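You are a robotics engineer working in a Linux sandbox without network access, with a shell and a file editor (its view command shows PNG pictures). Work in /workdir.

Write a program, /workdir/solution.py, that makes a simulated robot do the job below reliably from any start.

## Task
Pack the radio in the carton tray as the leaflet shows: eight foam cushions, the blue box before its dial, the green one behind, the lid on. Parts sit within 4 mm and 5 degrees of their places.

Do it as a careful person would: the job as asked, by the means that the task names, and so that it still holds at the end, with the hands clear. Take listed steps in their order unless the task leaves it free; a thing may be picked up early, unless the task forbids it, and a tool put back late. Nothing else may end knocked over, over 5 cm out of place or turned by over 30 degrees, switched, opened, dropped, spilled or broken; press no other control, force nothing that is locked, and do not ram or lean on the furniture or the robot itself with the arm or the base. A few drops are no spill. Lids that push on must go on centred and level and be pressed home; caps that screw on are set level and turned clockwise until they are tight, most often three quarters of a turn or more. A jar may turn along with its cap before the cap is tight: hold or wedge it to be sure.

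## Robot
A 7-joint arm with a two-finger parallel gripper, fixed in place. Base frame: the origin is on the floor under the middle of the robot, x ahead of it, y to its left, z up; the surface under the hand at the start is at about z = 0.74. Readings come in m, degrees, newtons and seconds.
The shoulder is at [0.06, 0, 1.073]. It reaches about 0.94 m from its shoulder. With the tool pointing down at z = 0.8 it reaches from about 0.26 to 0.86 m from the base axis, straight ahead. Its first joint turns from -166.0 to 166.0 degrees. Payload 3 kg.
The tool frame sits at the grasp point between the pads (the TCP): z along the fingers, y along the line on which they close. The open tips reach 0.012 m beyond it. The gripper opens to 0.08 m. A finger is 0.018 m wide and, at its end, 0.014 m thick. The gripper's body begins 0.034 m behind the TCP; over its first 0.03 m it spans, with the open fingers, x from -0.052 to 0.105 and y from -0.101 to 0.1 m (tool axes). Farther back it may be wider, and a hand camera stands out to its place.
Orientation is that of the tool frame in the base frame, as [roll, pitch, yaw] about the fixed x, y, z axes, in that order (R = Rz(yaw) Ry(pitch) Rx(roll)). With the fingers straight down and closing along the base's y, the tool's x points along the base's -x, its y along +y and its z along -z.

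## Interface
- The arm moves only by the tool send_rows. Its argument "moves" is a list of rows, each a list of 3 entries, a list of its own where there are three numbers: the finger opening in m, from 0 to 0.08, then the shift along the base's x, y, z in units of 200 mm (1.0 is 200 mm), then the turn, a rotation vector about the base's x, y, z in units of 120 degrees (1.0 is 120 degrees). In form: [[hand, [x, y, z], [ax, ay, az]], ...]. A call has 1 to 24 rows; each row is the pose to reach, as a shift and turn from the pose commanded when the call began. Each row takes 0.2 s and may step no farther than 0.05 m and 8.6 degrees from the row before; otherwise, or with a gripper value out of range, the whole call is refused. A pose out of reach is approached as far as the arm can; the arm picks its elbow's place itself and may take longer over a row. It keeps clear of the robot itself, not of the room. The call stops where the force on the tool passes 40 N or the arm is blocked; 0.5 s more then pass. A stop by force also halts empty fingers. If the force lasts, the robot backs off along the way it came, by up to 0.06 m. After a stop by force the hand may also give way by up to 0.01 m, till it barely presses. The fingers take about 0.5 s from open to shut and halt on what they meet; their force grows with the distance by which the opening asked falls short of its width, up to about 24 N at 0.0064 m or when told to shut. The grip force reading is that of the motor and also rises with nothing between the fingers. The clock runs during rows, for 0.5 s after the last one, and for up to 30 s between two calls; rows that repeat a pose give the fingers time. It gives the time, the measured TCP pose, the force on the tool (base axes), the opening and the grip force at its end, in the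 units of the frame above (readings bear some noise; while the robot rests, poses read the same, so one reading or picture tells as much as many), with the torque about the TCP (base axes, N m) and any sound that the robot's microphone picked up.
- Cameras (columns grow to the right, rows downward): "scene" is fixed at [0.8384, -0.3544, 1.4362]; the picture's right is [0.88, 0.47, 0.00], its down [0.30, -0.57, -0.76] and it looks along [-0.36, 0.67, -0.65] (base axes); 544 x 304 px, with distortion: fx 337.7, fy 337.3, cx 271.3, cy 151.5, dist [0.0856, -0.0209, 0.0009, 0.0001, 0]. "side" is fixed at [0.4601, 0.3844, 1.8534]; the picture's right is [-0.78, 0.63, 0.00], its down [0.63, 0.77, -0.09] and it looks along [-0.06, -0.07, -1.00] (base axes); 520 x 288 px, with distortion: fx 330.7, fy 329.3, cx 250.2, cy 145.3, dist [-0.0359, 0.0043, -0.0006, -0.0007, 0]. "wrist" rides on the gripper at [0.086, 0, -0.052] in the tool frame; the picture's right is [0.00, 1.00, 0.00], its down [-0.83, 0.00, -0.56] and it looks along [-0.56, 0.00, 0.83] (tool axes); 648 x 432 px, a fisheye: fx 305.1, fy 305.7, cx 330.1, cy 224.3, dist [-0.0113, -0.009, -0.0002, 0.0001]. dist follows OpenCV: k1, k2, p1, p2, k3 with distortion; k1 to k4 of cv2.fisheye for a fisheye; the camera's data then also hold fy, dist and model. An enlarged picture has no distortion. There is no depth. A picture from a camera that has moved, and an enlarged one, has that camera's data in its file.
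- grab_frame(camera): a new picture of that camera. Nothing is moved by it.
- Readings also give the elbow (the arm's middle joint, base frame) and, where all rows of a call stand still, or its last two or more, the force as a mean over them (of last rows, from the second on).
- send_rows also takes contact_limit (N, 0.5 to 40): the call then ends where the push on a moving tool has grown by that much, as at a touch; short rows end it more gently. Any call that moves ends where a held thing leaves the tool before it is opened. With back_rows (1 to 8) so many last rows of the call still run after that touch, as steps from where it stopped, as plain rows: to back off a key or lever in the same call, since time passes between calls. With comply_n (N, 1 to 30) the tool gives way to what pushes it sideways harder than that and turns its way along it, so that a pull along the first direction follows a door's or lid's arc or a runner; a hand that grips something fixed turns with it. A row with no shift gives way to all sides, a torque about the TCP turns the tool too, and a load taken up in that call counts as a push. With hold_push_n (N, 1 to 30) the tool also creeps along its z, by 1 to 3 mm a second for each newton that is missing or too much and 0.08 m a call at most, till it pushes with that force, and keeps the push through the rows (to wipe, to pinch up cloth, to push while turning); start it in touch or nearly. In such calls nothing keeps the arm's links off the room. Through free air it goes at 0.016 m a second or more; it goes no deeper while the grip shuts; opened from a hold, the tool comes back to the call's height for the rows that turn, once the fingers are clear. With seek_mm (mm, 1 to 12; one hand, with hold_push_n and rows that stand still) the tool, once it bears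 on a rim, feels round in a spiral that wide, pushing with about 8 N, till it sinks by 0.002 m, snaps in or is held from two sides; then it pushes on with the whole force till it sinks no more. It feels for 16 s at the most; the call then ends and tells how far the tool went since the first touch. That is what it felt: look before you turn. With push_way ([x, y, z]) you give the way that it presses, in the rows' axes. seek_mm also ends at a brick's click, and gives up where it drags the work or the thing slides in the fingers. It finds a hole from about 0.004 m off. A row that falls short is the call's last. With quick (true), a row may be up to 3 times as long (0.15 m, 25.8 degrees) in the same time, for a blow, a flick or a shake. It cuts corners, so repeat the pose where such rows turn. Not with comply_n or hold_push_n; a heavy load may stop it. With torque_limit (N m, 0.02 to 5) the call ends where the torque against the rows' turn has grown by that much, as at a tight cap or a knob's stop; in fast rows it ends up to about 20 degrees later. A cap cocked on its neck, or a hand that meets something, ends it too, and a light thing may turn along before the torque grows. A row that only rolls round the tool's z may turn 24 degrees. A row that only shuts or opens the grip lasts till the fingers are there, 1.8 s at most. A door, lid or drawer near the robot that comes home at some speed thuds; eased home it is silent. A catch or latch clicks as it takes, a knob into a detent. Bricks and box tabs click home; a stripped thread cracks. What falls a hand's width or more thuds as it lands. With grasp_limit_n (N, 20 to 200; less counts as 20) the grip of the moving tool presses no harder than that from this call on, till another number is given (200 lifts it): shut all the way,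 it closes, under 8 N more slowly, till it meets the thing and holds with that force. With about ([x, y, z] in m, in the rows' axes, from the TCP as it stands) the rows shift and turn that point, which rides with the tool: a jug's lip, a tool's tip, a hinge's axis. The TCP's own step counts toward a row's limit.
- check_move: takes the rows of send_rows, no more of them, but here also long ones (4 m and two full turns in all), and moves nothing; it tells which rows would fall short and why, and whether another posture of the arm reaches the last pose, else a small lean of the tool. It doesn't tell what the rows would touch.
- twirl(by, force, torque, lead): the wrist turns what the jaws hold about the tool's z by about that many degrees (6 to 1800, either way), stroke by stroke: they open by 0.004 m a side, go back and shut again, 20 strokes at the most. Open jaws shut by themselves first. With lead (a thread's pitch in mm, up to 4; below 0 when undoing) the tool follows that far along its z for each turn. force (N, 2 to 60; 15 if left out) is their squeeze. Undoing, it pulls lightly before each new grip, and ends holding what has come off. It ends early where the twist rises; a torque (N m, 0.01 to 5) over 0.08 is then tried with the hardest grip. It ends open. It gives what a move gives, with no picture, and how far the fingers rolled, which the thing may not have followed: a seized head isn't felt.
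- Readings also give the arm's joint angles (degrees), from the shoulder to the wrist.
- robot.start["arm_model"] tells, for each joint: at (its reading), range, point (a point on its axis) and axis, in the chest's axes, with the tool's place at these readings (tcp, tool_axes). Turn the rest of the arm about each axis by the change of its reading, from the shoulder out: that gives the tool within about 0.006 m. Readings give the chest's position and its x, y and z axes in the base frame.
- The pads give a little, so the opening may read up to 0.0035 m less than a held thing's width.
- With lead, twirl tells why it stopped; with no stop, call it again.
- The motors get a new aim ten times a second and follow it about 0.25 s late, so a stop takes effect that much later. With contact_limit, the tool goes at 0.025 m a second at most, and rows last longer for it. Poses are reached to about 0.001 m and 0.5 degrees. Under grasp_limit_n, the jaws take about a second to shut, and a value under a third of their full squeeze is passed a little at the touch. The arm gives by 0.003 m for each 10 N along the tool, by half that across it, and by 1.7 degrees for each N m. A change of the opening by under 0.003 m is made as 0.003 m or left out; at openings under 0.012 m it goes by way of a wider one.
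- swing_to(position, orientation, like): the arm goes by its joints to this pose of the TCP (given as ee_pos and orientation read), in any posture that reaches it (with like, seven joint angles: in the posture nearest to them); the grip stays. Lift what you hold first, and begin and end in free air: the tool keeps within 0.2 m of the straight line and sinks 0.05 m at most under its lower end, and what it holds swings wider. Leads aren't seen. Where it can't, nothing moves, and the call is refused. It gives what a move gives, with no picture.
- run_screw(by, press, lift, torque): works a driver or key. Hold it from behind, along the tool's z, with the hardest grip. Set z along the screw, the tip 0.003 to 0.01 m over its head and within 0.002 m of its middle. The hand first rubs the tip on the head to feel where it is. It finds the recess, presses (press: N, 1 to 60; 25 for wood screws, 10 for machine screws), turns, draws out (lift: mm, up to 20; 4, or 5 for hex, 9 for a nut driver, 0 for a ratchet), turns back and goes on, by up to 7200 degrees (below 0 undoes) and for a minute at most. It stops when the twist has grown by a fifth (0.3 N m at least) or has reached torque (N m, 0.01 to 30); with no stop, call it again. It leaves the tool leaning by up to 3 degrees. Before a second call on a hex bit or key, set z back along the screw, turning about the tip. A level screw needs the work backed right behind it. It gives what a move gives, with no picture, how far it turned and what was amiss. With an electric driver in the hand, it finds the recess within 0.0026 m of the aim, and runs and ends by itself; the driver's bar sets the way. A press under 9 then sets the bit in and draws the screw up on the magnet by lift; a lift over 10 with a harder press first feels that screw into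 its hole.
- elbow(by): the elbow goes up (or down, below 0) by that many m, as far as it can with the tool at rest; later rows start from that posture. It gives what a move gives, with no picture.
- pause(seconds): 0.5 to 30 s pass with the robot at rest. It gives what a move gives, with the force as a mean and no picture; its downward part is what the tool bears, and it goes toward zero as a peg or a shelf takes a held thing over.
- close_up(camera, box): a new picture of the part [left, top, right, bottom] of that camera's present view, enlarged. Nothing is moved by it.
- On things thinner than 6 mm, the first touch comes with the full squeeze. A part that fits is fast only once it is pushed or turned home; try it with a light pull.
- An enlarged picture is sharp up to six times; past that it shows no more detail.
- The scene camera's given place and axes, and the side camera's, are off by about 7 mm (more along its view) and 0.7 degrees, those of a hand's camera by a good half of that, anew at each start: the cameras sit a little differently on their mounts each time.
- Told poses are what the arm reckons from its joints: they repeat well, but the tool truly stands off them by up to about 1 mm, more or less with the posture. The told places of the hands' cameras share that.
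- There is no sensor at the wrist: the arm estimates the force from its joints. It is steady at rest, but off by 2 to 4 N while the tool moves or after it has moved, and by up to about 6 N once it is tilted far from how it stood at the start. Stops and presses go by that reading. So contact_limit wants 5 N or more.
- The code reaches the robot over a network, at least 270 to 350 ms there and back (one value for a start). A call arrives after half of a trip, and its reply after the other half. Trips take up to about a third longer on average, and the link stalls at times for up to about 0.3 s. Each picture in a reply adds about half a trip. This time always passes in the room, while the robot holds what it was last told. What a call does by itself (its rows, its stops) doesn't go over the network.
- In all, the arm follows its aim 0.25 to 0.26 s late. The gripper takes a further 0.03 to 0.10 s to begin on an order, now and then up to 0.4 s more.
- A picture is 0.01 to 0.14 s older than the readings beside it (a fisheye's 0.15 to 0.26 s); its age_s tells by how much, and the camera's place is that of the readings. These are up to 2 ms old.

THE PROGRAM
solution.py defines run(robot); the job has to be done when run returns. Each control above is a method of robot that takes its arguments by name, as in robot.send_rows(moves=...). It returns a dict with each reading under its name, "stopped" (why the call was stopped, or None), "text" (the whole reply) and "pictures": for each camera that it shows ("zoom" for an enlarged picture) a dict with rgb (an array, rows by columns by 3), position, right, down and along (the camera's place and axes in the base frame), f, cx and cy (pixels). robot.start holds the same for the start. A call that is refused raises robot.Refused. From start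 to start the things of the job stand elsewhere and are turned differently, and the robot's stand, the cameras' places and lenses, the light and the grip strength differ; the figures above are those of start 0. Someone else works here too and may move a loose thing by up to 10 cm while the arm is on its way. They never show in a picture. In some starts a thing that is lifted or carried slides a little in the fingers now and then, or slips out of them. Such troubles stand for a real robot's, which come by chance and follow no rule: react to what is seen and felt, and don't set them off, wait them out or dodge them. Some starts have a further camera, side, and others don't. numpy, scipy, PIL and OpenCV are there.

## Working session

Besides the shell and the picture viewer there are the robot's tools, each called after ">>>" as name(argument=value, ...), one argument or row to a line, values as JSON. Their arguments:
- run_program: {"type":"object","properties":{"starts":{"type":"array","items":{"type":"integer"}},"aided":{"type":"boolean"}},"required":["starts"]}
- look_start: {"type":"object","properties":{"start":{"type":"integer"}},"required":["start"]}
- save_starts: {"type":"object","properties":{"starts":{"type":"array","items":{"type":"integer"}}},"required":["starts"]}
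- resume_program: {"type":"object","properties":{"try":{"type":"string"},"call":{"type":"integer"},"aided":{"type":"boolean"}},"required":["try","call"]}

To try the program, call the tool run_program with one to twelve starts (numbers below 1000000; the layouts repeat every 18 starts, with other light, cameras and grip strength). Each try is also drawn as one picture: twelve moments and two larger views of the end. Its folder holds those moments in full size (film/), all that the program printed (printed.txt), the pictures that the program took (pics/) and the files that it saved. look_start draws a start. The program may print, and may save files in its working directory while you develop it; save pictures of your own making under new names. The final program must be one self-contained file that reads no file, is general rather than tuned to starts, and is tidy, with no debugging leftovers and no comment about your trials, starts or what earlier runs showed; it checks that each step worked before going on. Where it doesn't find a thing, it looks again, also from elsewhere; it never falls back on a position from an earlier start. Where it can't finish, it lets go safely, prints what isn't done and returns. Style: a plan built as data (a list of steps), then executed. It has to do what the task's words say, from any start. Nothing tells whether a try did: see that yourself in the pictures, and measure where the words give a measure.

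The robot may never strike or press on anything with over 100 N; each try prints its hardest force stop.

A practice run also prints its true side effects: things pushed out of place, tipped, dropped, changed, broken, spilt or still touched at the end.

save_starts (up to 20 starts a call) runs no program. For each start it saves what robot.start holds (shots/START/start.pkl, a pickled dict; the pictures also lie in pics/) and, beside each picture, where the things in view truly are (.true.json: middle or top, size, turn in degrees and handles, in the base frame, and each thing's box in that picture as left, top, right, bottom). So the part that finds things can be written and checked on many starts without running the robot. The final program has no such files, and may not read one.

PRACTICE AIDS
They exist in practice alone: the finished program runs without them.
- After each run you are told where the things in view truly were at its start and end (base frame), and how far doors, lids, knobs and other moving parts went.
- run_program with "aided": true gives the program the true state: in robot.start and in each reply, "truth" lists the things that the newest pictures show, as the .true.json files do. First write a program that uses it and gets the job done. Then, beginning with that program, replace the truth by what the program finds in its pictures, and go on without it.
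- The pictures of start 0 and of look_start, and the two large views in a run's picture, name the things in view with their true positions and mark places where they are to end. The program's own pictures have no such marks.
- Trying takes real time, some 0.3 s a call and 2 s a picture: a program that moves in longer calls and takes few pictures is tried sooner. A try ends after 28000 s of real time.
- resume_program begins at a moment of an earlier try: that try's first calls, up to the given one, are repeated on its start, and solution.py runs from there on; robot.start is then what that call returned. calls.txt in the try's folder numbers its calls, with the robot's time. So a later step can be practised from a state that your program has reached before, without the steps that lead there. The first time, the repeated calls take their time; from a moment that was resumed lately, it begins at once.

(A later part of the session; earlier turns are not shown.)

>>> resume_program(
  try="048_start1011",
  call=316,
  aided=true,
)

```text
start 1011: the program ran to its end; ended at 941 s after 148 calls; force stops 0; side effects: none; picture: runs/063_start1011/film.png
truly, at the start (base frame, m): shallow carton tray middle [0.475, 0.514, 0.757], turned -111.0 degrees; foam cushion cap middle [0.078, 0.685, 0.777], turned -50.0 degrees; foam cushion cap middle [0.138, 0.615, 0.777], turned 40.0 degrees; foam cushion cap middle [0.198, 0.545, 0.777], turned 130.0 degrees; foam cushion cap middle [0.274, 0.61, 0.777], turned -140.0 degrees; foam cushion cap middle [0.214, 0.68, 0.777], turned 172.0 degrees; foam cushion cap middle [0.154, 0.75, 0.777], turned -94.0 degrees; foam cushion cap middle [0.29, 0.745, 0.777], turned -2.0 degrees; foam cushion cap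 middle [0.35, 0.675, 0.777], turned 85.0 degrees; red table radio middle [0.582, 0.209, 0.802], turned 107.0 degrees; blue lead box middle [0.686, 0.113, 0.811], turned 45.0 degrees; green aerial box middle [0.717, 0.082, 0.811], turned 45.0 degrees; carton lid with a handle middle [0.757, 0.297, 0.773], turned -45.0 degrees
truly, at the end (base frame, m): shallow carton tray middle [0.474, 0.513, 0.757], turned -110.0 degrees; foam cushion cap middle [0.407, 0.462, 0.772], turned -20.0 degrees; foam cushion cap middle [0.542, 0.564, 0.772], turned 160.0 degrees; foam cushion cap middle [0.493, 0.431, 0.772], turned 70.0 degrees; foam cushion cap middle [0.451, 0.733, 0.768], turned -71.0 degrees; foam cushion cap middle [0.407, 0.461, 0.842], turned -161.0 degrees; foam cushion cap middle [0.571, 0.628, 0.78], turned -114.0 degrees; foam cushion cap middle [0.594, 0.354, 0.768], turned 27.0 degrees; red table radio middle [0.476, 0.513, 0.815], turned 70.0 degrees; blue lead box middle [0.535, 0.491, 0.804], turned 70.0 degrees; green aerial box middle [0.414, 0.536, 0.804], turned 70.0 degrees; carton lid with a handle middle [0.471, 0.51, 0.871], turned 70.0 degrees; leaflet for the packed radio middle [0.672, 0.693, 0.873], turned -46.0 degrees; board for foam cushions middle [0.229, 0.693, 0.744], turned -50.0 degrees; board for the radio middle [0.711, 0.237, 0.755], turned -45.0 degrees
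Stopped because test. Not done: lid
```

```bash
cd /workdir && for r in $(ls -d runs/0* | tail -2); do echo $r; grep -E "CORNER|LIDTEST|passed|left the|Error|SCORE" $r/log.txt | cut -c1-150; done
```

```text
runs/062_start1004
[12 1034s] CORNER [1. 1. 1.]
[27 1056s] LIDTEST 0 0 True foam[70, 45, 842]t0 foam[-71, 45, 842]t0 foam[71, -46, 842]t0 foam[-70, -46, 842]t0 cart[0, 0, 872]t0
[41 1075s] LIDTEST 1.5 1.5 True foam[71, 46, 842]t0 foam[-71, 45, 842]t0 foam[71, -46, 842]t0 foam[-70, -46, 842]t0 cart[2, 1, 872]t0
[55 1093s] LIDTEST -1.5 -1.5 False foam[70, 46, 842]t0 foam[-71, 46, 842]t0 foam[-70, -45, 842]t0 cart[-2, -2, 921]t2
[69 1111s] LIDTEST 1.5 -1.5 True foam[72, 46, 842]t0 foam[-69, 45, 842]t0 foam[-70, -46, 842]t0 cart[3, 0, 872]t0
[83 1130s] LIDTEST -1.5 1.5 True foam[70, 48, 842]t0 foam[-71, 45, 842]t0 foam[-70, -45, 842]t0 cart[0, 3, 872]t0
[97 1148s] LIDTEST 2.2 2.2 True foam[70, 46, 842]t0 foam[-71, 45, 842]t0 foam[-70, -45, 842]t0 cart[2, 3, 872]t0
[111 1166s] LIDTEST -2.2 -2.2 True foam[70, 46, 842]t0 foam[-71, 46, 842]t0 foam[-70, -46, 842]t0 cart[0, 0, 872]t0
[125 1184s] LIDTEST 2.2 -2.2 True foam[71, 46, 842]t-1 foam[-85, 45, 838]t-34 foam[-70, -46, 842]t0 cart[1, -1, 878]t4
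[139 1202s] LIDTEST -2.2 2.2 True foam[70, 46, 841]t0 foam[-74, -60, 836]t0 cart[-1, 0, 876]t4 foam[71, 46, 842]t0 foam[-73, -60, 837]t0
[144 1212s] SCORE low 0.5/0,0.5/0,0.5/0,0.9/0,138.9/31,69.0/41,90.2/32 high 13.2T94 radio 1.0/0 green 0.6/0 lid 4.2/2T6
runs/063_start1011
[14 760s] CORNER [-1.  1.  1.]
[28 781s] LIDTEST 0 0 True foam[-70, 46, 842]t0 foam[-70, -46, 842]t0 cart[-1, 1, 872]t0
[42 799s] LIDTEST 1.5 1.5 True foam[-70, 47, 842]t0 foam[-71, -45, 842]t0 cart[-1, 2, 872]t0
[56 818s] LIDTEST -1.5 -1.5 True foam[-70, 45, 842]t0 foam[-70, -46, 842]t0 cart[1, -2, 878]t4 cart[1, -2, 879]t4
[70 836s] LIDTEST 1.5 -1.5 True foam[-70, 46, 842]t0 foam[-70, -46, 842]t0 cart[0, 0, 872]t0 cart[1, 0, 872]t0
[85 856s] LIDTEST -1.5 1.5 False foam[-71, 45, 842]t0 cart[0, 0, 920]t4
[99 874s] LIDTEST 2.2 2.2 True foam[-70, 46, 842]t0 cart[0, 3, 871]t1
[113 893s] LIDTEST -2.2 -2.2 True foam[-73, 46, 840]t0 cart[-4, -1, 869]t1 foam[-72, 46, 840]t0 cart[-4, 0, 869]t1
[127 911s] LIDTEST 2.2 -2.2 True foam[-71, 45, 842]t0 cart[-1, -1, 871]t2
[141 930s] LIDTEST -2.2 2.2 True foam[-72, 46, 840]t0 cart[-4, 3, 870]t1 cart[-4, 3, 869]t1
[146 940s] SCORE low 0.6/0,0.6/0,0.5/0,137.7/39,71.0/4T93,126.8/43 high 1.1 radio 2.0/0 blue  0.4/0 green 1.4/0 lid 4.4/0T3
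```

```bash
cd /workdir; ls; wc -l src/*.py; cat src/60_steps.py
```

```text
build.sh
dev
pics
runs
shots
solution.py
solution_v6_final.py
src
src_v1
src_v2
src_v3
src_v4
src_v5
src_v6
start0
v
  107 src/10_base.py
  135 src/20_shapes.py
  331 src/30_vision.py
  143 src/40_arm.py
  287 src/50_scene.py
  510 src/60_steps.py
 1513 total
# ---------------------------------------------------------------- picking and placing

# In millimetres and degrees in the part's frame: where the fingertips go and their heading, the width that they
# meet and their opening beside it, and the offset from the seat to which the part is lowered. A cushion goes down
# aside of its seat and is then slid home. A box that is held deep slides the last bit between the fingers.
Hold = namedtuple("Hold", "tips heading width opening offset", defaults=[None])
HOLDS = {
    LOW_CAP: [Hold((10, -19, 38), 0, 18, 32, (3.5, 0, -1.5)), Hold((-19, 10, 38), 90, 18, 32, (0, 3.5, -1.5))],
    HIGH_CAP: [Hold((2, 0, 41), 0, 56, 68, (-3.5, -8.5, 1.5)), Hold((0, 2, 41), 90, 56, 68, (-8.5, -3.5, 1.5))],
    RADIO: [Hold((0, 0, 93), 0, 16, 34, (0, 0, -1.5))],
    LID: [Hold((0, 0, 30), 0, 16.5, 36, (0, 0, -3))],
    **dict.fromkeys(BOXES, [Hold((0, 0, 97), 0, 15, 27, (0, 0, 13)), Hold((0, 0, 111), 0, 15, 27, (0, 0, -1))]),
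    **dict.fromkeys(LYING[::2], [Hold((0, 0, 1.5), 90, 76, 80)]),
    **dict.fromkeys(LYING[1::2], [Hold((0, 0, 52), 90, 15, 36)]),
}
# Holds on an edge, by which a part that has fallen over is stood up again.
EDGE_HOLDS = {
    LOW_CAP: [Hold((-19, 0, 32), 0, 56, 68), Hold((0, -19, 32), 90, 56, 68)],
    HIGH_CAP: [Hold((19, 0, 32), 0, 56, 68), Hold((0, 19, 32), 90, 56, 68), Hold((-19, 0, 32), 0, 56, 68)],
    **dict.fromkeys(BOXES, [Hold((0, 9, 85), 90, 76, 80), Hold((26, 0, 92), 0, 15, 36)]),
}
PITCHES = np.arange(-35, 36, 5) * DEG
EDGE_PITCHES = np.arange(-65, 66, 5) * DEG
LIGHT_GRIP, FULL_GRIP = 20, 200
PUSH_GAP = 8 * MM
MOST_TUCKS = 4
# The lid goes on with one corner dipped well outside of its cushion. Before the other corners follow, it is drawn
# back against the cushions and eased off them, one wall at a time so that it doesn't drag them along. For each point
# of that way: the lid's offset from its seat in millimetres, towards that corner and up, and its share of the dip.
HOOKING = [(4, 4, 50, 1), (4, 4, 25.5, 1), (-4.8, 4, 25.5, 1), (-2.6, 4, 25.5, 1), (-2.6, -4.6, 25.5, 1),
           (-2.6, -2.4, 25.5, 1), (-2.6, -2.4, 8, 0)]
DIP = np.array([7.8, 5.8, 0]) * DEG

# A seat's place is x, y, z and yaw on its base part; on the way down, the robot looks at each of the heights.
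Seat = namedtuple("Seat", "shape base place heights")
# A way to take a part as that shape: the shape's pose in the part's frame, and the tool's pose in the shape's.
Choice = namedtuple("Choice", "shape stance hold grip")


def grip_pose(hold, flip, pitch):
    """The tool's pose in the part's frame, with the fingertips' lowest edge where the hold has it."""
    rise = 12 * MM * np.cos(pitch) + 9 * MM * abs(np.sin(pitch))
    return tool_at(np.multiply(hold.tips, MM) + (0, 0, rise), hold.heading * DEG + flip, pitch)


def backed_off(tool, distance):
    """The pose from which the tool comes down as steeply as it can without its pads sweeping sideways."""
    return pose(distance * unit(np.array([0, 0, 1]) - tool[2, 1] * tool[:3, 1])) @ tool


def awkwardness(tools):
    """In degrees of lean; a wrist turned far and an arm that is nearly straight count as well."""
    return sum((lean_of(tool) + abs(wrist_turn(tool) + 30 * DEG) / 20) / DEG
               + max(norm(wrist_of(tool)[0] - SHOULDER) - 0.68, 0) / MM for tool in tools)


def has_room(tool, hold, obstacles):
    """Whether the hand can come down there; it doesn't lean far out beyond the parts, where other things stand."""
    overhang = -tool[:2, 2] @ unit(tool[:2, 3] - SHOULDER[:2])
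    return (overhang < 0.6 and all(reachable(raised(tool, height)) for height in (0, 0.14))
            and is_clear([tool], hold.opening * MM, obstacles, 1.5 * MM, 0.5 * MM))


def ways_to_take(part, shape, others, holds=HOLDS, pitches=PITCHES):
    """The ways in which the hand can take the part where it is, counting it as that shape."""
    options = itertools.product(stances(part, shape), holds.get(shape, []), (0, np.pi), pitches)
    for stance, hold, flip, pitch in options:
        grip = grip_pose(hold, flip, pitch)
        if has_room(stance @ grip, hold, [part, *others]):
            yield Choice(shape, inv(part.pose) @ stance, hold, grip)


def ways_to_lift(part, shape, others):
    """The usual ways to take the part as that shape or, if there are none, those by an edge."""
    return list(ways_to_take(part, shape, others)) or list(ways_to_take(part, shape, others, EDGE_HOLDS, EDGE_PITCHES))


def ways_to_press(part, others):
    """Poses of the tool with its shut fingers on top of the part, towards the corner that is nearest to the robot."""
    corner = min(apply(part.pose, corners_of(part.shape.body)), key=lambda corner: norm(corner - SHOULDER))
    point = corner + 0.3 * (apply(part.pose, (0, 0, part.shape.size[2])) - corner)
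    for turn, pitch in itertools.product(range(0, 360, 15), range(-45, 46, 15)):
        tool = grip_pose(Hold(point / MM, 0, 0, 0), turn * DEG, pitch * DEG)
        if (reachable(tool) and is_clear([raised(tool, -4 * MM)], 0, others, 3 * MM, 0)
                and is_clear([raised(tool, 4 * MM)], 0, [part], 0, 0)):
            yield tool


def ways_to_push(part, way, depth, obstacles, turns=(0, 180)):
    """Poses of the tool with its shut fingers a gap behind the part, their tips at most that deep under its top."""
    height = max(part.top - depth, part.outline[:, 2].min() + 4 * MM) + 12 * MM
    for lean, turn in itertools.product((0, 10 * DEG, 20 * DEG, 30 * DEG), turns):
        tool = tool_at((*part.middle[:2], height), np.arctan2(way[1], way[0]) + turn * DEG)
        tool[:3, :3] = pose(turn=lean * towards(bearing(part.middle) - 90 * DEG))[:3, :3] @ tool[:3, :3]
        fingers = apply(tool, finger_points(0))
        outline = part.outline[part.outline[:, 2] > fingers[:, 2].min() - 4 * MM]
        overlap = np.max(fingers[fingers[:, 2] < part.top] @ way) - np.min(outline @ way)
        tool = pose(-(overlap + PUSH_GAP) * way) @ tool
        if reachable(raised(tool, HOVER)) and reachable(tool) and is_clear([tool], 0, obstacles, 2 * MM, 2 * MM):
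            yield tool


def way_to(part, places, others):
    """The least awkward way to take the part and one of the places, the earlier the better, to set it down at."""
    choices = ways_to_lift(part, places[0].shape, others) if places else []
    costs = [awkwardness([part.pose @ choice.stance @ choice.grip]) for choice in choices]
    options = [(cost + lean_of(choice.grip) / DEG + rank / 4, choice, new)
               for cost, choice in zip(costs, choices) for rank, new in enumerate(places)]
    options.sort(key=lambda option: option[0])
    return next(((choice, new) for _, choice, new in options if has_room(new.pose @ choice.grip, choice.hold, others)),
                None)


class Packer:
    def __init__(self, robot, shapes):
        self.scene = Scene(robot, shapes)
        self.arm = self.scene.arm
        self.seated = {}
        self.tucks = Counter()
        self.dial_known = False
        self.set_aside = None

    def packed(self, shape):
        return next(part for part in self.scene.pack if part.shape is shape)

    def seat_pose(self, seat, offset=(0, 0, 0)):
        x, y, z, yaw = seat.place
        return self.packed(seat.base).pose @ upright(x * MM, y * MM, z * MM, yaw * DEG) @ pose(np.multiply(offset, MM))

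    def is_in_the_way(self, part):
        """Whether the loose part lies on the pack, or is a big one that lies aslant on something."""
        return self.scene.is_on_pack(part) or part.shape in (RADIO, LID) and lean_of(part.pose) > 6 * DEG

    def choose(self, part, seat, others):
        """The deepest and most upright way to take the part with which the hand can also seat it, if any."""
        def ends(choice):
            return part.pose @ choice.stance @ choice.grip, self.seat_pose(seat, choice.hold.offset) @ choice.grip

        choices = sorted(ways_to_take(part, seat.shape, others),
                         key=lambda choice: (choice.hold.tips[2], awkwardness(ends(choice))))
        return next((choice for choice in choices if has_room(ends(choice)[1], choice.hold, others)), None)

    def free_places(self, shape, others):
        """Parts of that shape as they could stand where others have stood, far from the table's edge first."""
        places = [old for old in self.scene.places if old.shape in (RADIO, LID, *CAPS)]
        for old in sorted(places, key=lambda old: -self.scene.depth(old.middle)):
            for turn in np.arange(0, 360, 30) * DEG:
                new = Part(shape, old.pose @ upright(0, 0, 0, turn))
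                if old.spans(new.outline, 12 * MM).all() and not touches(new.outline, others, 7 * MM, 0):
                    yield new

    def transfer(self, part, choice, new):
        if self.pick(part, choice):
            self.set_down(new.pose)

    def rearrange(self, part, seat):
        """Brings a part that can't go to the seat from where it is, or as it lies, a step closer to that."""
        others = self.scene.obstacles(part)
        goals = [new for new in self.free_places(seat.shape, others) if self.choose(new, seat, others)]
        way = way_to(part, goals, others)
        if not way and ways_to_lift(part, part.shape, others):
            stopovers = (new for new in self.free_places(part.shape, others) if way_to(new, goals, others))
            way = way_to(part, list(itertools.islice(stopovers, 12)), others)
        if way:
            self.transfer(part, *way)
        elif not (part.shape.size[2] < 30 * MM and self.drag(part, others) or self.push(part, others)):
            raise Trouble(f"the {part.shape.name} can't be gripped where it is")

    def shoves(self, part, others):
        """Shifts over free table after which the hand could take the part: short ones, towards the robot first."""
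        headings = bearing(part.middle) + np.pi + np.array(sorted(range(-180, 180, 15), key=abs)) * DEG
        grips = (HOLDS, [0]), (HOLDS, PITCHES[1::3]), (EDGE_HOLDS, EDGE_PITCHES[1::3])
        for grip, distance, heading in itertools.product(grips, (0.04, 0.07, 0.1, 0.14), headings):
            shift = distance * towards(heading)
            new, = moved([part], pose(shift))
            if (self.scene.depth(new.middle) >= min(self.scene.depth(part.middle), 0)
                    and not any(touches(part.outline + share * shift, others, share * 8 * MM, 0) for share in (0.5, 1))
                    and any(ways_to_take(new, new.shape, others, *grip))):
                yield shift

    def drag(self, part, others):
        """Draws a part that is out of reach into the open with the fingertips on its top. Tells if there was a way."""
        tools = sorted(ways_to_press(part, others), key=lambda tool: awkwardness([tool]))
        for shift, tool in ((shift, tool) for shift in self.shoves(part, others) for tool in tools):
            end = raised(pose(shift) @ tool, -4 * MM)
            if reachable(end) and is_clear([end], 0, others, 3 * MM, 0):
                self.arm.opening = 0
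                if self.scene.travel(raised(tool, 0.025)):
                    self.arm.move(raised(tool, -10 * MM), touch=6)
                    self.arm.wipe(shift, push=7)
                    part.pose = pose(shift) @ part.pose
                self.arm.move(raised(self.arm.aim, HOVER))
                return True
        return False

    def push(self, part, others):
        """Pushes a part into the open from behind. Tells if there was a way."""
        for shift in self.shoves(part, others):
            tools = ways_to_push(part, unit(shift), 0.036, [part, *others], range(0, 360, 45))
            for tool in sorted(tools, key=lambda tool: awkwardness([tool])):
                end = pose(shift + PUSH_GAP * unit(shift)) @ tool
                if reachable(end) and is_clear(waypoints(tool, end, 0.02), 0, others, 3 * MM, 2 * MM):
                    self.arm.opening = 0
                    if self.scene.travel(raised(tool, HOVER)) and self.arm.move(tool, touch=6):
                        self.arm.move(end, touch=15)
                        part.pose = pose(self.arm.tool[:3, 3] - tool[:3, 3] - PUSH_GAP * unit(shift)) @ part.pose
                    self.arm.move(raised(pose(-PUSH_GAP / 2 * unit(shift)) @ self.arm.aim, HOVER), step=0.02)
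                    return True
        return False

    def pick(self, part, choice):
        """Takes a last look from just over the part, grips and lifts it. Tells whether it is held."""
        scene, arm, hold = self.scene, self.arm, choice.hold
        arm.opening = hold.opening * MM
        if not scene.travel(backed_off(part.pose @ choice.stance @ choice.grip, HOVER)):
            return False
        found = fit(scene.look(), [part], scene.standing(part), CLOSELY)
        if found.edges < GOOD_SCORE:
            return False
        part.pose = found.parts[0].pose
        taken = Part(choice.shape, part.pose @ choice.stance)
        grasp = taken.pose @ choice.grip
        if arm.move(backed_off(grasp, HOVER - 5 * MM)) and arm.move(grasp, touch=8):
            arm.set_fingers(0, grasp_limit_n=LIGHT_GRIP if part.shape in BOXES + LYING else FULL_GRIP)
            if 0.35 < arm.width / MM / hold.width < 1.2:
                scene.take(part, taken, hold.width * MM)
                arm.move(raised(arm.aim, 0.035), step=0.012)
                return True
        arm.set_fingers(hold.opening * MM)
        arm.move(backed_off(arm.aim, HOVER))
        return False

    def hook_on(self, seat):
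        """Takes the held lid down over the cushions, its nearest corner first. Tells whether nothing caught."""
        x, y, _ = np.sign(apply(inv(self.seat_pose(seat)), SHOULDER))
        for *offset, share in HOOKING:
            place = self.seat_pose(seat, np.multiply(offset, (x, y, 1))) @ pose(turn=share * DIP * (-y, x, 0))
            self.arm.move(place @ self.scene.grip, touch=10)
            if self.arm.tool[2, 3] > (place @ self.scene.grip)[2, 3] + 3 * MM:
                return False
        return True

    def lower(self, seat, hold):
        """Takes the held part down to its seat, looking at it and at the pack on the way. Tells if it got there."""
        scene, arm = self.scene, self.arm
        *aside, bottom = hold.offset

        def tool_for(height):
            return self.seat_pose(seat, (*aside, height)) @ scene.grip

        scene.carry(tool_for(seat.heights[0]))
        for height, next_height in zip(seat.heights, (*seat.heights[1:], bottom)):
            views = scene.look()
            if not scene.see_held(views):
                break
            if seat.shape is LID:
                lined_up = self.hook_on(seat)
            else:
                lined_up = scene.see_group(views, scene.pack, (UNMOVED, LEVEL)) and arm.move(tool_for(height))
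            if not (lined_up and arm.move(tool_for(next_height), touch=6)):
                break
        if arm.tool[2, 3] < tool_for(bottom + 10)[2, 3]:
            return True
        arm.move(raised(arm.aim, tool_for(seat.heights[0])[2, 3] - arm.aim[2, 3]), step=0.02)
        return False

    def settle(self, seat, hold):
        """Brings the lowered part home and eases the grip."""
        scene, arm = self.scene, self.arm

        def tool_for(along, across):
            tool = self.seat_pose(seat, (across, along, 0) if hold.heading else (along, across, 0)) @ scene.grip
            return raised(tool, arm.aim[2, 3] - tool[2, 3])

        arm.loaded = False
        if seat.shape is LOW_CAP:
            arm.move(tool_for(-2, -2), step=0.002)
        elif seat.shape is HIGH_CAP:
            # The wall's inner face, 10 mm from the middle, is kept at the radio while the foam swells.
            widths = np.linspace(arm.width / MM, 48, 7)
            tools = [tool_for(-0.5, -10 * (1 - width / hold.width)) for width in widths]
            arm.move(tools[0], step=0.001)
            arm.send(np.repeat(tools[1:], 4, axis=0), np.repeat(widths[1:] * MM, 4))
            arm.move(tool_for(2.5, -1.4), step=0.001)
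            arm.send([arm.aim] * 12, np.repeat([52, 56, 62], 4) * MM)
            arm.move(tool_for(2.5, 3.8), tool_for(2.5, 0), step=0.001)
        elif seat.shape in BOXES:
            arm.send([arm.aim] * 5, [(hold.width + 2) * MM] * 5)

    def set_down(self, place):
        scene, arm = self.scene, self.arm
        scene.carry(raised(place @ scene.grip, HOVER))
        scene.see_held(scene.look())
        arm.move(raised(place @ scene.grip, HOVER / 2))
        arm.move(raised(place @ scene.grip, TABLE_Z - BOARD_Z - 2 * MM), touch=6)
        self.set_aside = scene.let_go()
        scene.loose.append(self.set_aside)

    def put_back(self, hold):
        """Sets the held part down on the nearest free place that the hand can take it to."""
        scene, others = self.scene, self.scene.obstacles()
        places = [new.pose for new in self.free_places(scene.held.shape, others)
                  if has_room(new.pose @ scene.grip, hold, others)]
        if not places:
            raise Trouble(f"there is no place to put the {scene.held.shape.name}")
        self.set_down(min(places, key=lambda place: norm(place @ scene.grip - self.arm.aim)))

    def seat_error(self, part, seat):
        """How far the part is off the seat, as a share of what is allowed."""
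        errors = [inv(self.seat_pose(seat)) @ stance for stance in stances(part, seat.shape)]
        return min([max(norm(error[:3, 3]) / (3 * MM), norm(turn_of(error)) / (3.5 * DEG)) for error in errors])

    def is_seated(self, seat, views):
        """Whether the part is seen on its seat, or is hidden. A cushion seen very near its seat counts as on it."""
        part = self.seated[seat]
        others = self.scene.standing(part)
        if judge(views, [part], others).count < 60:
            return True
        found = fit_warily(views, [part], others, (CLOSELY, LEVEL), part.pose)
        if found.score < 0.45 or self.seat_error(found.parts[0], seat) > 1:
            return False
        part.pose = levelled(found.parts[0].pose, part.pose[2, 3])
        if part.shape in CAPS and self.seat_error(part, seat) < 0.3:
            part.pose = self.seat_pose(seat)
        return True

    def review(self):
        """Looks over the pack. A part that isn't on its seat counts as loose again, as does one that covers it."""
        scene = self.scene
        self.arm.opening = WIDE_OPEN
        views = scene.see_pack(pitch=-30 if scene.pack[-1].shape is LID else -10)
        if self.dial_known:
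            scene.see_group(views, [part for part in scene.pack if part.shape in (RADIO, HIGH_CAP)], (CLOSELY, LEVEL))
        seats = [seat for seat in self.seated if seat.base is (RADIO if self.dial_known else TRAY)]
        lost = [seat for seat in seats if not self.is_seated(seat, views) and not self.is_seated(
            seat, scene.look_round(self.seated[seat].middle, 0.22, yaw_of(self.seated[seat].pose), (-30, -15, 0)))]
        for seat in seats:
            if seat in lost or lost and seat.shape in (RADIO, LID):
                scene.pack.remove(self.seated[seat])
                scene.loose.append(self.seated.pop(seat))

    def take_off(self, part):
        """Takes a loose part that lies on the pack away to a free place."""
        part = self.scene.inspect(part)
        if part:
            others = self.scene.obstacles(part)
            way = way_to(part, list(self.free_places(part.shape, others)), others)
            if not way:
                raise Trouble(f"the {part.shape.name} can't be taken off the pack")
            self.transfer(part, *way)

    def next_part(self, seat):
        """The part for the seat: best one at it, in the way, the right way up, just set aside, free, or near."""
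        def order(part):
            merits = (self.seat_error(part, seat) < 3, self.is_in_the_way(part), part.shape is seat.shape,
                      part is self.set_aside, any(ways_to_take(part, part.shape, self.scene.obstacles(part))))
            return [not merit for merit in merits] + [norm(part.middle - self.seat_pose(seat)[:3, 3])]

        return self.scene.locate(seat.shape.name, order)

    def note_seated(self, seat):
        self.seated[seat] = Part(seat.shape, self.seat_pose(seat))
        self.scene.pack.append(self.seated[seat])

    def fill(self, seat):
        part = self.next_part(seat)
        if not part:
            return
        if self.seat_error(part, seat) < 0.8:
            self.scene.loose.remove(part)
            self.note_seated(seat)
        elif self.seat_error(part, seat) < 3 and self.proud_sides(part, seat):
            self.push_home(part, seat)
        elif not (choice := self.choose(part, seat, self.scene.obstacles(part))):
            self.rearrange(part, seat)
        elif self.pick(part, choice):
            if any(self.lower(seat, choice.hold) for _ in range(1 if seat.shape is LID else 2)):
                self.settle(seat, choice.hold)
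                self.scene.let_go()
                self.note_seated(seat)
            else:
                self.put_back(choice.hold)

    def pack(self, seat):
        """One try at filling the seat, or at clearing the way to it, and a look at what came of it."""
        scene = self.scene
        strays = [part for part in scene.loose if self.is_in_the_way(part) and part.shape.name != seat.shape.name]
        try:
            if strays:
                self.take_off(max(strays, key=lambda part: part.middle[2]))
            else:
                self.fill(seat)
        except Dropped:
            last_place = scene.let_go().middle
            scene.find_pack()
            scene.search_round(last_place, [Part(seat.shape, self.seat_pose(seat))])
        self.review()

    def proud_sides(self, part, seat):
        """How far a high cushion stands out where the lid would catch on it, and the way to push it back."""
        frame = self.seat_pose(seat)
        distances = -28 * MM - apply(inv(frame), part.outline)[:, :2].min(axis=0)
        return [(distance, way) for distance, way in zip(distances, frame[:3, :2].T)
                if distance > 1.5 * MM and seat.shape is HIGH_CAP and self.tucks[seat] < MOST_TUCKS]

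    def proud_seats(self):
        return [seat for seat, part in self.seated.items() if self.proud_sides(part, seat)]

    def push_home(self, part, seat):
        """Pushes a high cushion up to the radio with the side of the shut fingers."""
        scene, arm = self.scene, self.arm
        distance, way = max(self.proud_sides(part, seat), key=lambda side: side[0])
        self.tucks[seat] += 1
        tools = list(ways_to_push(part, way, 0.02, scene.obstacles()))
        if not tools:
            return
        outside = min(tools, key=lambda tool: awkwardness([tool]))
        arm.opening = 0
        if scene.travel(raised(outside, 0.035)):
            if arm.move(outside, touch=6):
                arm.move(pose((PUSH_GAP + distance + 1.2 * MM) * way) @ outside, step=0.001)
                part.pose = self.seat_pose(seat)
            arm.move(outside, raised(outside, HOVER), step=0.01)

    def tuck(self):
        seat = self.proud_seats()[0]
        self.push_home(self.seated[seat], seat)
        self.review()

    def find_tray(self):
        self.scene.begin()

    def find_dial(self):
        """Turns the radio's frame so that its dial, the long side that isn't red, faces along -y."""
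        scene, radio = self.scene, self.packed(RADIO)
        panel = np.mgrid[-65:65:27j, -55.5:-55.5:1j, 45:80:8j].reshape(3, -1).T * MM
        sides = sorted((radio.pose @ upright(0, 0, 0, turn) for turn in (0, np.pi)),
                       key=lambda side: norm(apply(side, panel.mean(axis=0)) - SHOULDER))
        for distance, side in itertools.product((0.27, 0.22, 0.33), sides):
            points = apply(side, panel)
            headings = yaw_of(side) + np.array([90, 70, 110, 50, 130]) * DEG
            for view in scene.look_at(points.mean(axis=0), distance, headings, (-10, 0)):
                red_share = np.mean(hue_of(sample(view.rgb, view.project(points)))[:, 0] > 0.22)
                if fit([view], scene.pack, scene.loose, CLOSELY).score > GOOD_SCORE and not 0.08 < red_share < 0.3:
                    radio.pose = side @ upright(0, 0, 0, np.pi * (red_share > 0.08))
                    self.dial_known = True
                    return
        self.review()

    def has_tray(self):
        return bool(self.scene.pack)

    def knows_dial(self):
        return self.dial_known

    def is_tight(self):
        return any(seat.shape is LID for seat in self.seated) or not self.proud_seats()

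    def is_filled(self, seat):
        return seat in self.seated

    def withdraw(self):
        """Sets down what is still held, right where the hand is, and lifts the hand clear."""
        if self.scene.held:
            self.arm.loaded = False
            self.arm.move(raised(self.arm.aim, BOARD_Z + 10 * MM - self.arm.aim[2, 3]), touch=6)
            self.scene.let_go()
        self.arm.move(raised(self.arm.aim, max(1.0 - self.arm.aim[2, 3], 0)))


# ---------------------------------------------------------------- the plan

Step = namedtuple("Step", "name action check arguments", defaults=[()])
CORNERS = [(-1, -1, 0), (1, -1, 90), (1, 1, 180), (-1, 1, 270)]
MOST_TRIES = 10


def packing(name, *seat):
    return Step(name, Packer.pack, Packer.is_filled, (Seat(*seat),))


PLAN = [
    Step("find the tray", Packer.find_tray, Packer.has_tray),
    *[packing(f"low cushion {number}", LOW_CAP, TRAY, (71 * x, 46 * y, 3.7, yaw), (37,))
      for number, (x, y, yaw) in enumerate(CORNERS, 1)],
    packing("radio", RADIO, TRAY, (0, 0, 21.7, 0), (46,)),
    Step("find the dial", Packer.find_dial, Packer.knows_dial),
    packing("blue box", BLUE_BOX, RADIO, (0, -64.5, -18, 0), (116, 38)),
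    packing("green box", GREEN_BOX, RADIO, (0, 64.5, -18, 180), (116, 38)),
    *[packing(f"high cushion {number}", HIGH_CAP, RADIO, (70.1 * x, 45.1 * y, 52, yaw), (46,))
      for number, (x, y, yaw) in enumerate(CORNERS, 1)],
    Step("tuck in the cushions", Packer.tuck, Packer.is_tight),
    packing("lid", LID, RADIO, (0, 0, 85.5, 0), (50,)),
]


def run(robot):
    """Works at the first step that isn't done, again if its check fails or a later one undoes it."""
    packer = Packer(robot, [TRAY] + [seat.shape for step in PLAN for seat in step.arguments])
    tries = Counter()
    try:
        while left := [step for step in PLAN if not step.check(packer, *step.arguments)]:
            step = left[0]
            tries[step] += 1
            if tries[step] > MOST_TRIES:
                raise Trouble(f"the step '{step.name}' keeps failing")
            step.action(packer, *step.arguments)
    except (Trouble, robot.Refused) as trouble:
        print(f"Stopped because {trouble}. Not done:", ", ".join(step.name for step in left))
    packer.withdraw()
```

```bash
cd /workdir; cat src/10_base.py; ls src src_v6 dev; cat build.sh; cat dev/hook.py
```

```text
"""Packs the radio in its carton tray: cushions, radio, boxes, cushions, lid.

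Every part is found in the wrist camera's pictures by fitting the edges of a block model to it.
Poses are 4 x 4 matrices; lengths are in metres and angles in radians.
"""
import functools
import itertools
from collections import Counter, namedtuple
from dataclasses import dataclass

import cv2
import numpy as np
from numpy.linalg import inv, norm
from scipy.optimize import least_squares
from scipy.spatial.transform import Rotation

MM = 0.001
DEG = np.pi / 180
TABLE_Z = 0.74


class Trouble(Exception):
    """The job can't be finished."""


class Dropped(Exception):
    """The held part has left the fingers."""


# ---------------------------------------------------------------- geometry

def pose(shift=(0, 0, 0), turn=(0, 0, 0)):
    matrix = np.eye(4)
    matrix[:3, :3] = Rotation.from_rotvec(turn).as_matrix()
    matrix[:3, 3] = shift
    return matrix


def upright(x, y, z, yaw=0.0):
    return pose((x, y, z), (0, 0, yaw))


def raised(frame, height):
    return pose((0, 0, height)) @ frame


def levelled(frame, height):
    return upright(*frame[:2, 3], height, yaw_of(frame))


def motion(frame, change):
    """What a change along the frame's axes (shift, turn and a stretch along y) does in the base frame."""
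    return frame @ pose(change[:3], change[3:6]) @ np.diag([1, 1 + change[6], 1, 1]) @ inv(frame)


def apply(frame, points):
    return np.asarray(points) @ frame[:3, :3].T + frame[:3, 3]


def turn_of(frame):
    return Rotation.from_matrix(frame[:3, :3]).as_rotvec()


def yaw_of(frame):
    return np.arctan2(frame[1, 0] - frame[0, 1], frame[0, 0] + frame[1, 1])


def lean_of(frame):
    return np.arccos(min(abs(frame[2, 2]), 1.0))


def wrap(angle, period=2 * np.pi):
    return (angle + period / 2) % period - period / 2


def unit(vectors):
    return vectors / (norm(vectors, axis=-1, keepdims=True) + 1e-12)


def corners_of(blocks):
    return np.array([corner for low, high in blocks for corner in itertools.product(*zip(low, high))])


def block(x0, x1, y0, y1, z0, z1):
    """The lower and upper corner of a block whose bounds are given in millimetres."""
    return np.sort([[x0, y0, z0], [x1, y1, z1]], axis=0) * MM


def slab(length, width, z0, z1):
    return block(-length / 2, length / 2, -width / 2, width / 2, z0, z1)


def inside(points, blocks):
    points = points[..., None, :]
    return ((points > blocks[:, 0]) & (points < blocks[:, 1])).all(axis=-1).any(axis=-1)


def blocked(points, eye, blocks):
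    """Tells for each point whether one of the blocks lies between it and the eye."""
    rays = (eye - points + 1e-9)[:, None]
    first = (blocks[:, 0] - points[:, None]) / rays
    second = (blocks[:, 1] - points[:, None]) / rays
    enter = np.minimum(first, second).max(axis=2)
    leave = np.maximum(first, second).min(axis=2)
    return ((leave > np.maximum(enter, 0)) & (enter < 1)).any(axis=1)


dev:
cases.pkl
col.py
dial.py
ev.sh
frames.py
geo.py
held.py
held2.py
hook.py
hook_v1.py
leaf.py
lib.py
lid.py
m2.py
measure.py
mini.py
mkcases.py
mont.py
odd.sh
par.pkl
par2.pkl
part.sh
probe.py
rel.py
show.py
showset.py
skew0.pkl
skew15.pkl
skew19.pkl
skew2.pkl
skew22.pkl
skew7.pkl
slides.py
state.py
sum.sh
t1.py
t10.py
t11.py
t12.py
t13.py
t14.py
t15.py
t16.py
t17.py
t18.py
t19.py
t2.py
t20.py
t21.py
t22.py
t23.py
t24.py
t25.py
t26.py
t27.py
t28.py
t29.py
t3.py
t30.py
t4.py
t5.py
t6.py
t7.py
t8.py
t9.py
truthcheck.py
x1.py
x2.py

src:
10_base.py
20_shapes.py
30_vision.py
40_arm.py
50_scene.py
60_steps.py

src_v6:
10_base.py
20_shapes.py
30_vision.py
40_arm.py
50_scene.py
60_steps.py
#!/bin/bash
cd /workdir; cat src/*.py > solution.py
[ "$1" != final ] && cat dev/hook.py >> solution.py
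[ -n "$2" ] && cat $2 >> solution.py
python -c "import ast;ast.parse(open('solution.py').read())" && wc -l solution.py


# ======== development hooks
import time as _time, pickle as _pickle, traceback as _tb, sys as _sys
np.set_printoptions(precision=1, suppress=True, linewidth=200)
_LOG = open('log.txt', 'w'); _S = {'n': 0, 'truth': [], 'calls': 0, 't': 0, 'views': [], 'k': 0}
def _log(*a):
    print(f"[{_S['calls']} {_S['t']:.0f}s]", *a, file=_LOG, flush=True)
_KIND = {'shallow carton tray': 'tray', 'red table radio': 'radio', 'blue lead box': 'blue box', 'green aerial box': 'green box', 'carton lid with a handle': 'lid', 'foam cushion cap': 'cushion'}
_ALL = SHAPES + [RACK]
_NAMES = dict(zip(_ALL, 'tray radio lid low high blue green blueflat blueedge greenflat greenedge rack'.split())); _SH = {v: k for k, v in _NAMES.items()}
_short = _NAMES.get
def _pk(P): return [(_NAMES[p.shape], p.pose.copy()) for p in P]
def _up(L): return [Part(_SH[n], p) for n, p in L]
def _d(a, b):
    e = inv(b) @ a
    return f"{e[:3, 3] / MM}{turn_of(e) / DEG}"
def _vs(part, views):
    L = [x for v in views for x in v.rec['truth'] if _KIND.get(x['name']) == part.shape.name]
    if not L or abs(np.linalg.det(part.pose) - 1) > 1e-3: return ''
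    c = apply(part.pose, (0, 0, part.shape.blocks[:, 1, 2].max() / 2))
    x = min(L, key=lambda x: norm(c - x['centre']))
    return f"vs {(c - x['centre']) / MM} yaw {wrap(yaw_of(part.pose) - x['yaw'] * DEG, np.pi / 2) / DEG:.1f} tilt {lean_of(part.pose) / DEG:.1f}/{x['tilt']}"
class _Robot:
    def __init__(self, robot):
        self._r = robot; self.start = robot.start; self.Refused = robot.Refused
    def __getattr__(self, name):
        def call(**k):
            row = name == 'send_rows' and _S.get('meddle') and _S['meddle'](k)
            if row:
                w = min(_S['packer'].scene.grip_width + 0.012, 0.08); rows = [list(x) for x in k['moves'][:row + 1]]
                for x in rows[-2:]: x[0] = w
                self._r.send_rows(moves=rows); _S['calls'] += 1; k = dict(moves=[[w, [0, 0, 0], [0, 0, 0]]] * 2)
            r = getattr(self._r, name)(**k); _S['calls'] += 1
            if row: r['stopped'] = 'MEDDLE the held thing left the tool'
            pass; _S['t'] = r.get('t', _S['t'])
            if name == 'send_rows' and _S.get('film') and _S['film']():
                f = self._r.grab_frame(camera='wrist'); _S['calls'] += 1; _S.setdefault('frames', []).append((f"{_S['calls']} w{r['gripper_width'] * 1000:.1f} F{np.array(r['contact_force'])}", cv2.imencode('.png', f['pictures']['wrist']['rgb'])[1]))
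            if name == 'elbow' or (name == 'send_rows' and abs(r['joint angles'][2]) > 70): _log(name, 'JOINTS', r['joint angles'], r['elbow'])
            if 'out of reach' in r['text'] and name == 'send_rows': _log('SHORT', r['ee_pos'], [l for l in r['text'].split('\n') if 'out of reach' in l])
            if name == 'grab_frame': _S['truth'] = r.get('truth') or []
            elif r.get('stopped') or 'heard' in r['text'] or 'ound' in r['text']:
                _log('STOP', (r.get('stopped') or '').split(';')[0].replace('the force on the tool changed by as much as was asked','touch').replace('stopped in ',''), np.array(r['ee_pos']) * 1000, 'F', r['contact_force'], 'w', r['gripper_width'], *[l for l in r['text'].split('\n') if 'ound' in l or 'heard' in l])
            return r
        return call
_view_init = View.__init__
def _vi(self, picture, opening, mount, skew):
    _view_init(self, picture, opening, mount, skew); _S['n'] += 1; self.n = _S['n']; sc = _S.get('scene')
    self.rec = dict(n=self.n, call=_S['calls'], pic={k: v for k, v in picture.items() if k != 'rgb'}, png=cv2.imencode('.png', picture['rgb'])[1], opening=opening, mount=mount, skew=skew, truth=_S['truth'], fits=[], standing=_pk(sc.standing()) if sc else [], who=_sys._getframe(3).f_code.co_name)
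    _S['views'].append(self.rec)
View.__init__ = _vi
def _noting(name, skip):
    old = globals()[name]
    def new(views, parts, others, spread, *frame):
        f = old(views, parts, others, spread, *frame); fr = _sys._getframe(1)
        while fr.f_code.co_name.startswith('<'): fr = fr.f_back
        who = fr.f_code.co_name
        if who not in skip and views:
            parts = parts if isinstance(parts, list) else [parts]
            for v in views: v.rec['fits'].append(dict(who=who, parts=_pk(parts), others=_pk(others), spread=spread, frame=frame, found=_pk(f.parts), score=f.score, views=[v.n for v in views]))
            _log(f"  v{'+'.join(str(v.n) for v in views)} {who} {_short(f.parts[0].shape)}x{len(parts)} {f.score:.2f}/{f.count} moved", _d(f.parts[0].pose, parts[0].pose) if not frame else f"{f.change[:3] / MM}{f.change[3:6] / DEG}", _vs(f.parts[0], views))
        return f
    globals()[name] = new
_noting('fit', ('recognise', 'calibrate', 'fit_warily', 'find_pack')); _noting('recognise', ('discover', 'find_fallen')); _noting('fit_warily', ())
def _wrapm(cls, name, after, before=None):
    if not hasattr(cls, name): return
    old = getattr(cls, name)
    def new(self, *a, **k):
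        if before: before(self, *a)
        r = old(self, *a, **k)
        if after: after(self, r, *a)
        return r
    setattr(cls, name, new)
_wrapm(Scene, 'discover', lambda s, r, *a: _log('discover', len(s.loose), [(_short(p.shape), (p.middle * 1000).round().astype(int).tolist(), round(lean_of(p.pose) / DEG)) for p in s.loose[-2:]], 'missing', dict(s.missing())))
_wrapm(Scene, 'begin', lambda s, r: _log('skew', s.skew[:3, 3] / MM, turn_of(s.skew) / DEG))
_wrapm(Arm, 'set_fingers', lambda s, r, o: o or _log(f'fingers {o * 1000:.0f} -> {s.width * 1000:.1f} F {s.force}'))
_wrapm(Packer, 'choose', lambda s, r, part, seat, o: part in s.scene.loose and _log('CHOOSE', _short(part.shape), seat.place, r and (r.hold.tips, f"head {wrist_turn(part.pose @ r.stance @ r.grip) / DEG:.0f} pitch {np.arcsin(r.grip[2, 0]) / DEG:.0f}")))
_wrapm(Packer, 'is_seated', lambda s, r, seat, views: r or _log('SEATED False', _short(seat.shape), seat.place))
_wrapm(Packer, 'lower', lambda s, r, seat, hold: _log('lower', r, _d(s.arm.tool @ inv(s.scene.grip), s.seat_pose(seat, hold.offset)), s.arm.force))
for _m in ('drag', 'push'): _wrapm(Packer, _m, lambda s, r, p, o: _log('DRAGGED to', r, p.middle * 1000, f'lean {lean_of(s.arm.aim) / DEG:.0f}'), lambda s, p, o: _log('DRAGGED from', _short(p.shape), p.middle * 1000, f'tilt {lean_of(p.pose) / DEG:.0f}'))
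_wrapm(Packer, 'transfer', None, lambda s, p, c, new: _log('TRANSFER', _short(p.shape), (p.middle * 1000).round(), '->', _short(new.shape), f"lean {lean_of(p.pose @ c.stance @ c.grip) / DEG:.0f} head {wrist_turn(p.pose @ c.stance @ c.grip) / DEG:.0f}"))
_wrapm(Packer, 'set_down', None, lambda s, place: _log('SETDOWN', place[:3, 3] * 1000, f"lean {lean_of(place @ s.scene.grip) / DEG:.0f} head {wrist_turn(place @ s.scene.grip) / DEG:.0f}"))
_wrapm(Scene, 'find_pack', lambda s, r: _log('FINDPACK', s.pack[0].middle * 1000))
_wrapm(Packer, 'push_home', None, lambda s, p, seat: _log('PUSHHOME', seat.place[3], [round(d / MM, 1) for d, w in s.proud_sides(p, seat)], f'error {s.seat_error(p, seat):.1f}'))
def _err(s, r, *a):
    if _sys._getframe(2).f_code.co_name in ('lower', 'hook_on'): _log('  err', (s.tool[:3, 3] - a[-1][:3, 3]) / MM, turn_of(s.tool @ inv(a[-1])) / DEG, 'F', s.force)
_wrapm(Arm, 'move', _err)
def _near(s, r, place, *g):
    _log('NEAR', (place * 1000).round(), [(x['name'][:6], (np.array(x['centre']) * 1000).round().astype(int).tolist(), x['tilt']) for x in _S['truth'] if norm(np.array(x['centre'][:2]) - place[:2]) < 0.13 and 'board' not in x['name']])
_wrapm(Scene, 'search_round', _near)
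_wrapm(Scene, 'look', lambda s, r: _S.update(scene=s))
_SEATS = {st.arguments[0]: n for n, st in enumerate(PLAN) if st.arguments}
def _save(packer, name):
    sc = packer.scene; _S['k'] += 1
    _pickle.dump(dict(call=_S['calls'], mount=sc.mount, skew=sc.skew, loose=_pk(sc.loose), pack=_pk(sc.pack), racks={_NAMES[k]: v.pose for k, v in sc.racks.items()}, vacated=_pk(sc.places), dial=packer.dial_known, arm={k: v for k, v in vars(sc.arm).items() if k != 'robot'}, seated=[(_SEATS[s], sc.pack.index(p)) for s, p in packer.seated.items()]), open(f"state{_S['k']}.pkl", 'wb'))
    _log('STEP', _S['k'], name)
def _restore(packer, st):
    sc = packer.scene
    sc.mount, sc.skew, sc.loose, sc.pack, sc.racks, sc.places, packer.dial_known = st['mount'], st['skew'], _up(st['loose']), _up(st['pack']), {_SH[k]: Part(RACK, v) for k, v in st['racks'].items()}, _up(st['vacated']), st['dial']
    vars(sc.arm).update(st['arm']); sc.places = sc.places + [Part(p.shape, levelled(p.pose, BOARD_Z)) for p in sc.loose if len(sc.places) < 12]; packer.seated = {PLAN[n].arguments[0]: sc.pack[i] for n, i in st['seated']}
_wrapm(Packer, '__init__', lambda s, r, *a: (_S.update(packer=s), _S.get('resume') and (_restore(s, _S['resume']), _S.get('review') and s.review())))
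def _wrap_step(step):
    def action(packer, *a):
        _save(packer, step.name)
        if 'tuck' in step.name: _log('TUCK', [(seat.place[3], [round(d / MM, 1) for d, w in packer.proud_sides(packer.seated[seat], seat)]) for seat in packer.proud_seats()])
        if step.name == _S.get('until'): raise Trouble('dev stop')
        _S['step'] = step.name
        return _S.get('override', {}).get(step.name, step.action)(packer, *a)
    return step._replace(action=action)
PLAN = [_wrap_step(step) for step in PLAN]
def _score(robot):
    T = {}
    for cam in ('scene', 'wrist'):
        for x in robot.grab_frame(camera=cam).get('truth') or []: T[x['name'], tuple(np.round(x['centre'], 3))] = x
    T = list(T.values()); tray = [x for x in T if 'tray' in x['name']]
    if not tray: return
    tray = tray[0]; F = inv(upright(*tray['centre'][:2], 0, tray['yaw'] * DEG)); out = {}
    for x in T:
        n = _KIND.get(x['name']); c = apply(F, x['centre']) / MM
        if n in (None, 'tray'): continue
        if n == 'cushion': n = 'low' if c[2] < 800 else 'high'
        g = {'low': (71, 46, 771.7), 'high': (71, 46, 842), 'radio': (0, 0, 815), 'blue box': (0, 65, 803.7), 'green box': (0, 65, 803.7), 'lid': (0, 0, 872)}[n]
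        out.setdefault(n[:5], []).append(f"{norm(abs(c) - g):.1f}" + ('' if n == 'high' else f"/{abs(wrap(x['yaw'] - tray['yaw'], 90)):.0f}") + (f"T{x['tilt']}" if abs(wrap(x['tilt'], 90)) > 1 else ''))
    _log('SCORE', *[k + ' ' + ','.join(v) for k, v in out.items()])
def _dropper(chance, seed=0):
    st = dict(held=None, steps=set())
    def meddle(k):
        sc = _S['packer'].scene
        if 'rng' not in st: st['rng'] = np.random.default_rng(int(abs(sc.arm.tool[:3, 3]).sum() * 1e5) + seed)
        if sc.held is None or not sc.arm.loaded: return 0
        if sc.held is not st['held']:
            st.update(held=sc.held, n=0, go=_S['step'] not in st['steps'] and st['rng'].random() < chance.get(_S['step'].split()[0], 0), when=st['rng'].choice([2, 3])); st['steps'].add(_S['step'])
        st['n'] += 1
        if st['go'] and st['n'] == st['when']: return int(st['rng'].integers(1, max(len(k['moves']), 2)))
    return meddle
_run = run
def print(*a, file=None, **k):
    import builtins
    builtins.print(*a, file=file, **k)
    if file is None: _log('PRINT', *a)
def run(robot):
    t = _time.time()
    try:
        r = _Robot(robot)
        if robot.start['t'] > 1:
            _S['resume'] = min((_pickle.load(open(f, 'rb')) for f in ([RESUME] if isinstance(RESUME, str) else RESUME)), key=lambda st: norm(st['arm']['tool'][:3, 3] - robot.start['ee_pos'])); r.start = dict(robot.start, **r.grab_frame(camera='wrist'))
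        _run(r)
    except Exception: _tb.print_exc(file=_LOG); print(_tb.format_exc()[-300:])
    try: _score(robot)
    except Exception: _tb.print_exc(file=_LOG)
    _log('END real', round(_time.time() - t), 'cpu', round(_time.process_time()))
    _pickle.dump(_S.get('frames', []), open('frames.pkl', 'wb'))
    _pickle.dump(_S['views'], open('views.pkl', 'wb'))
```

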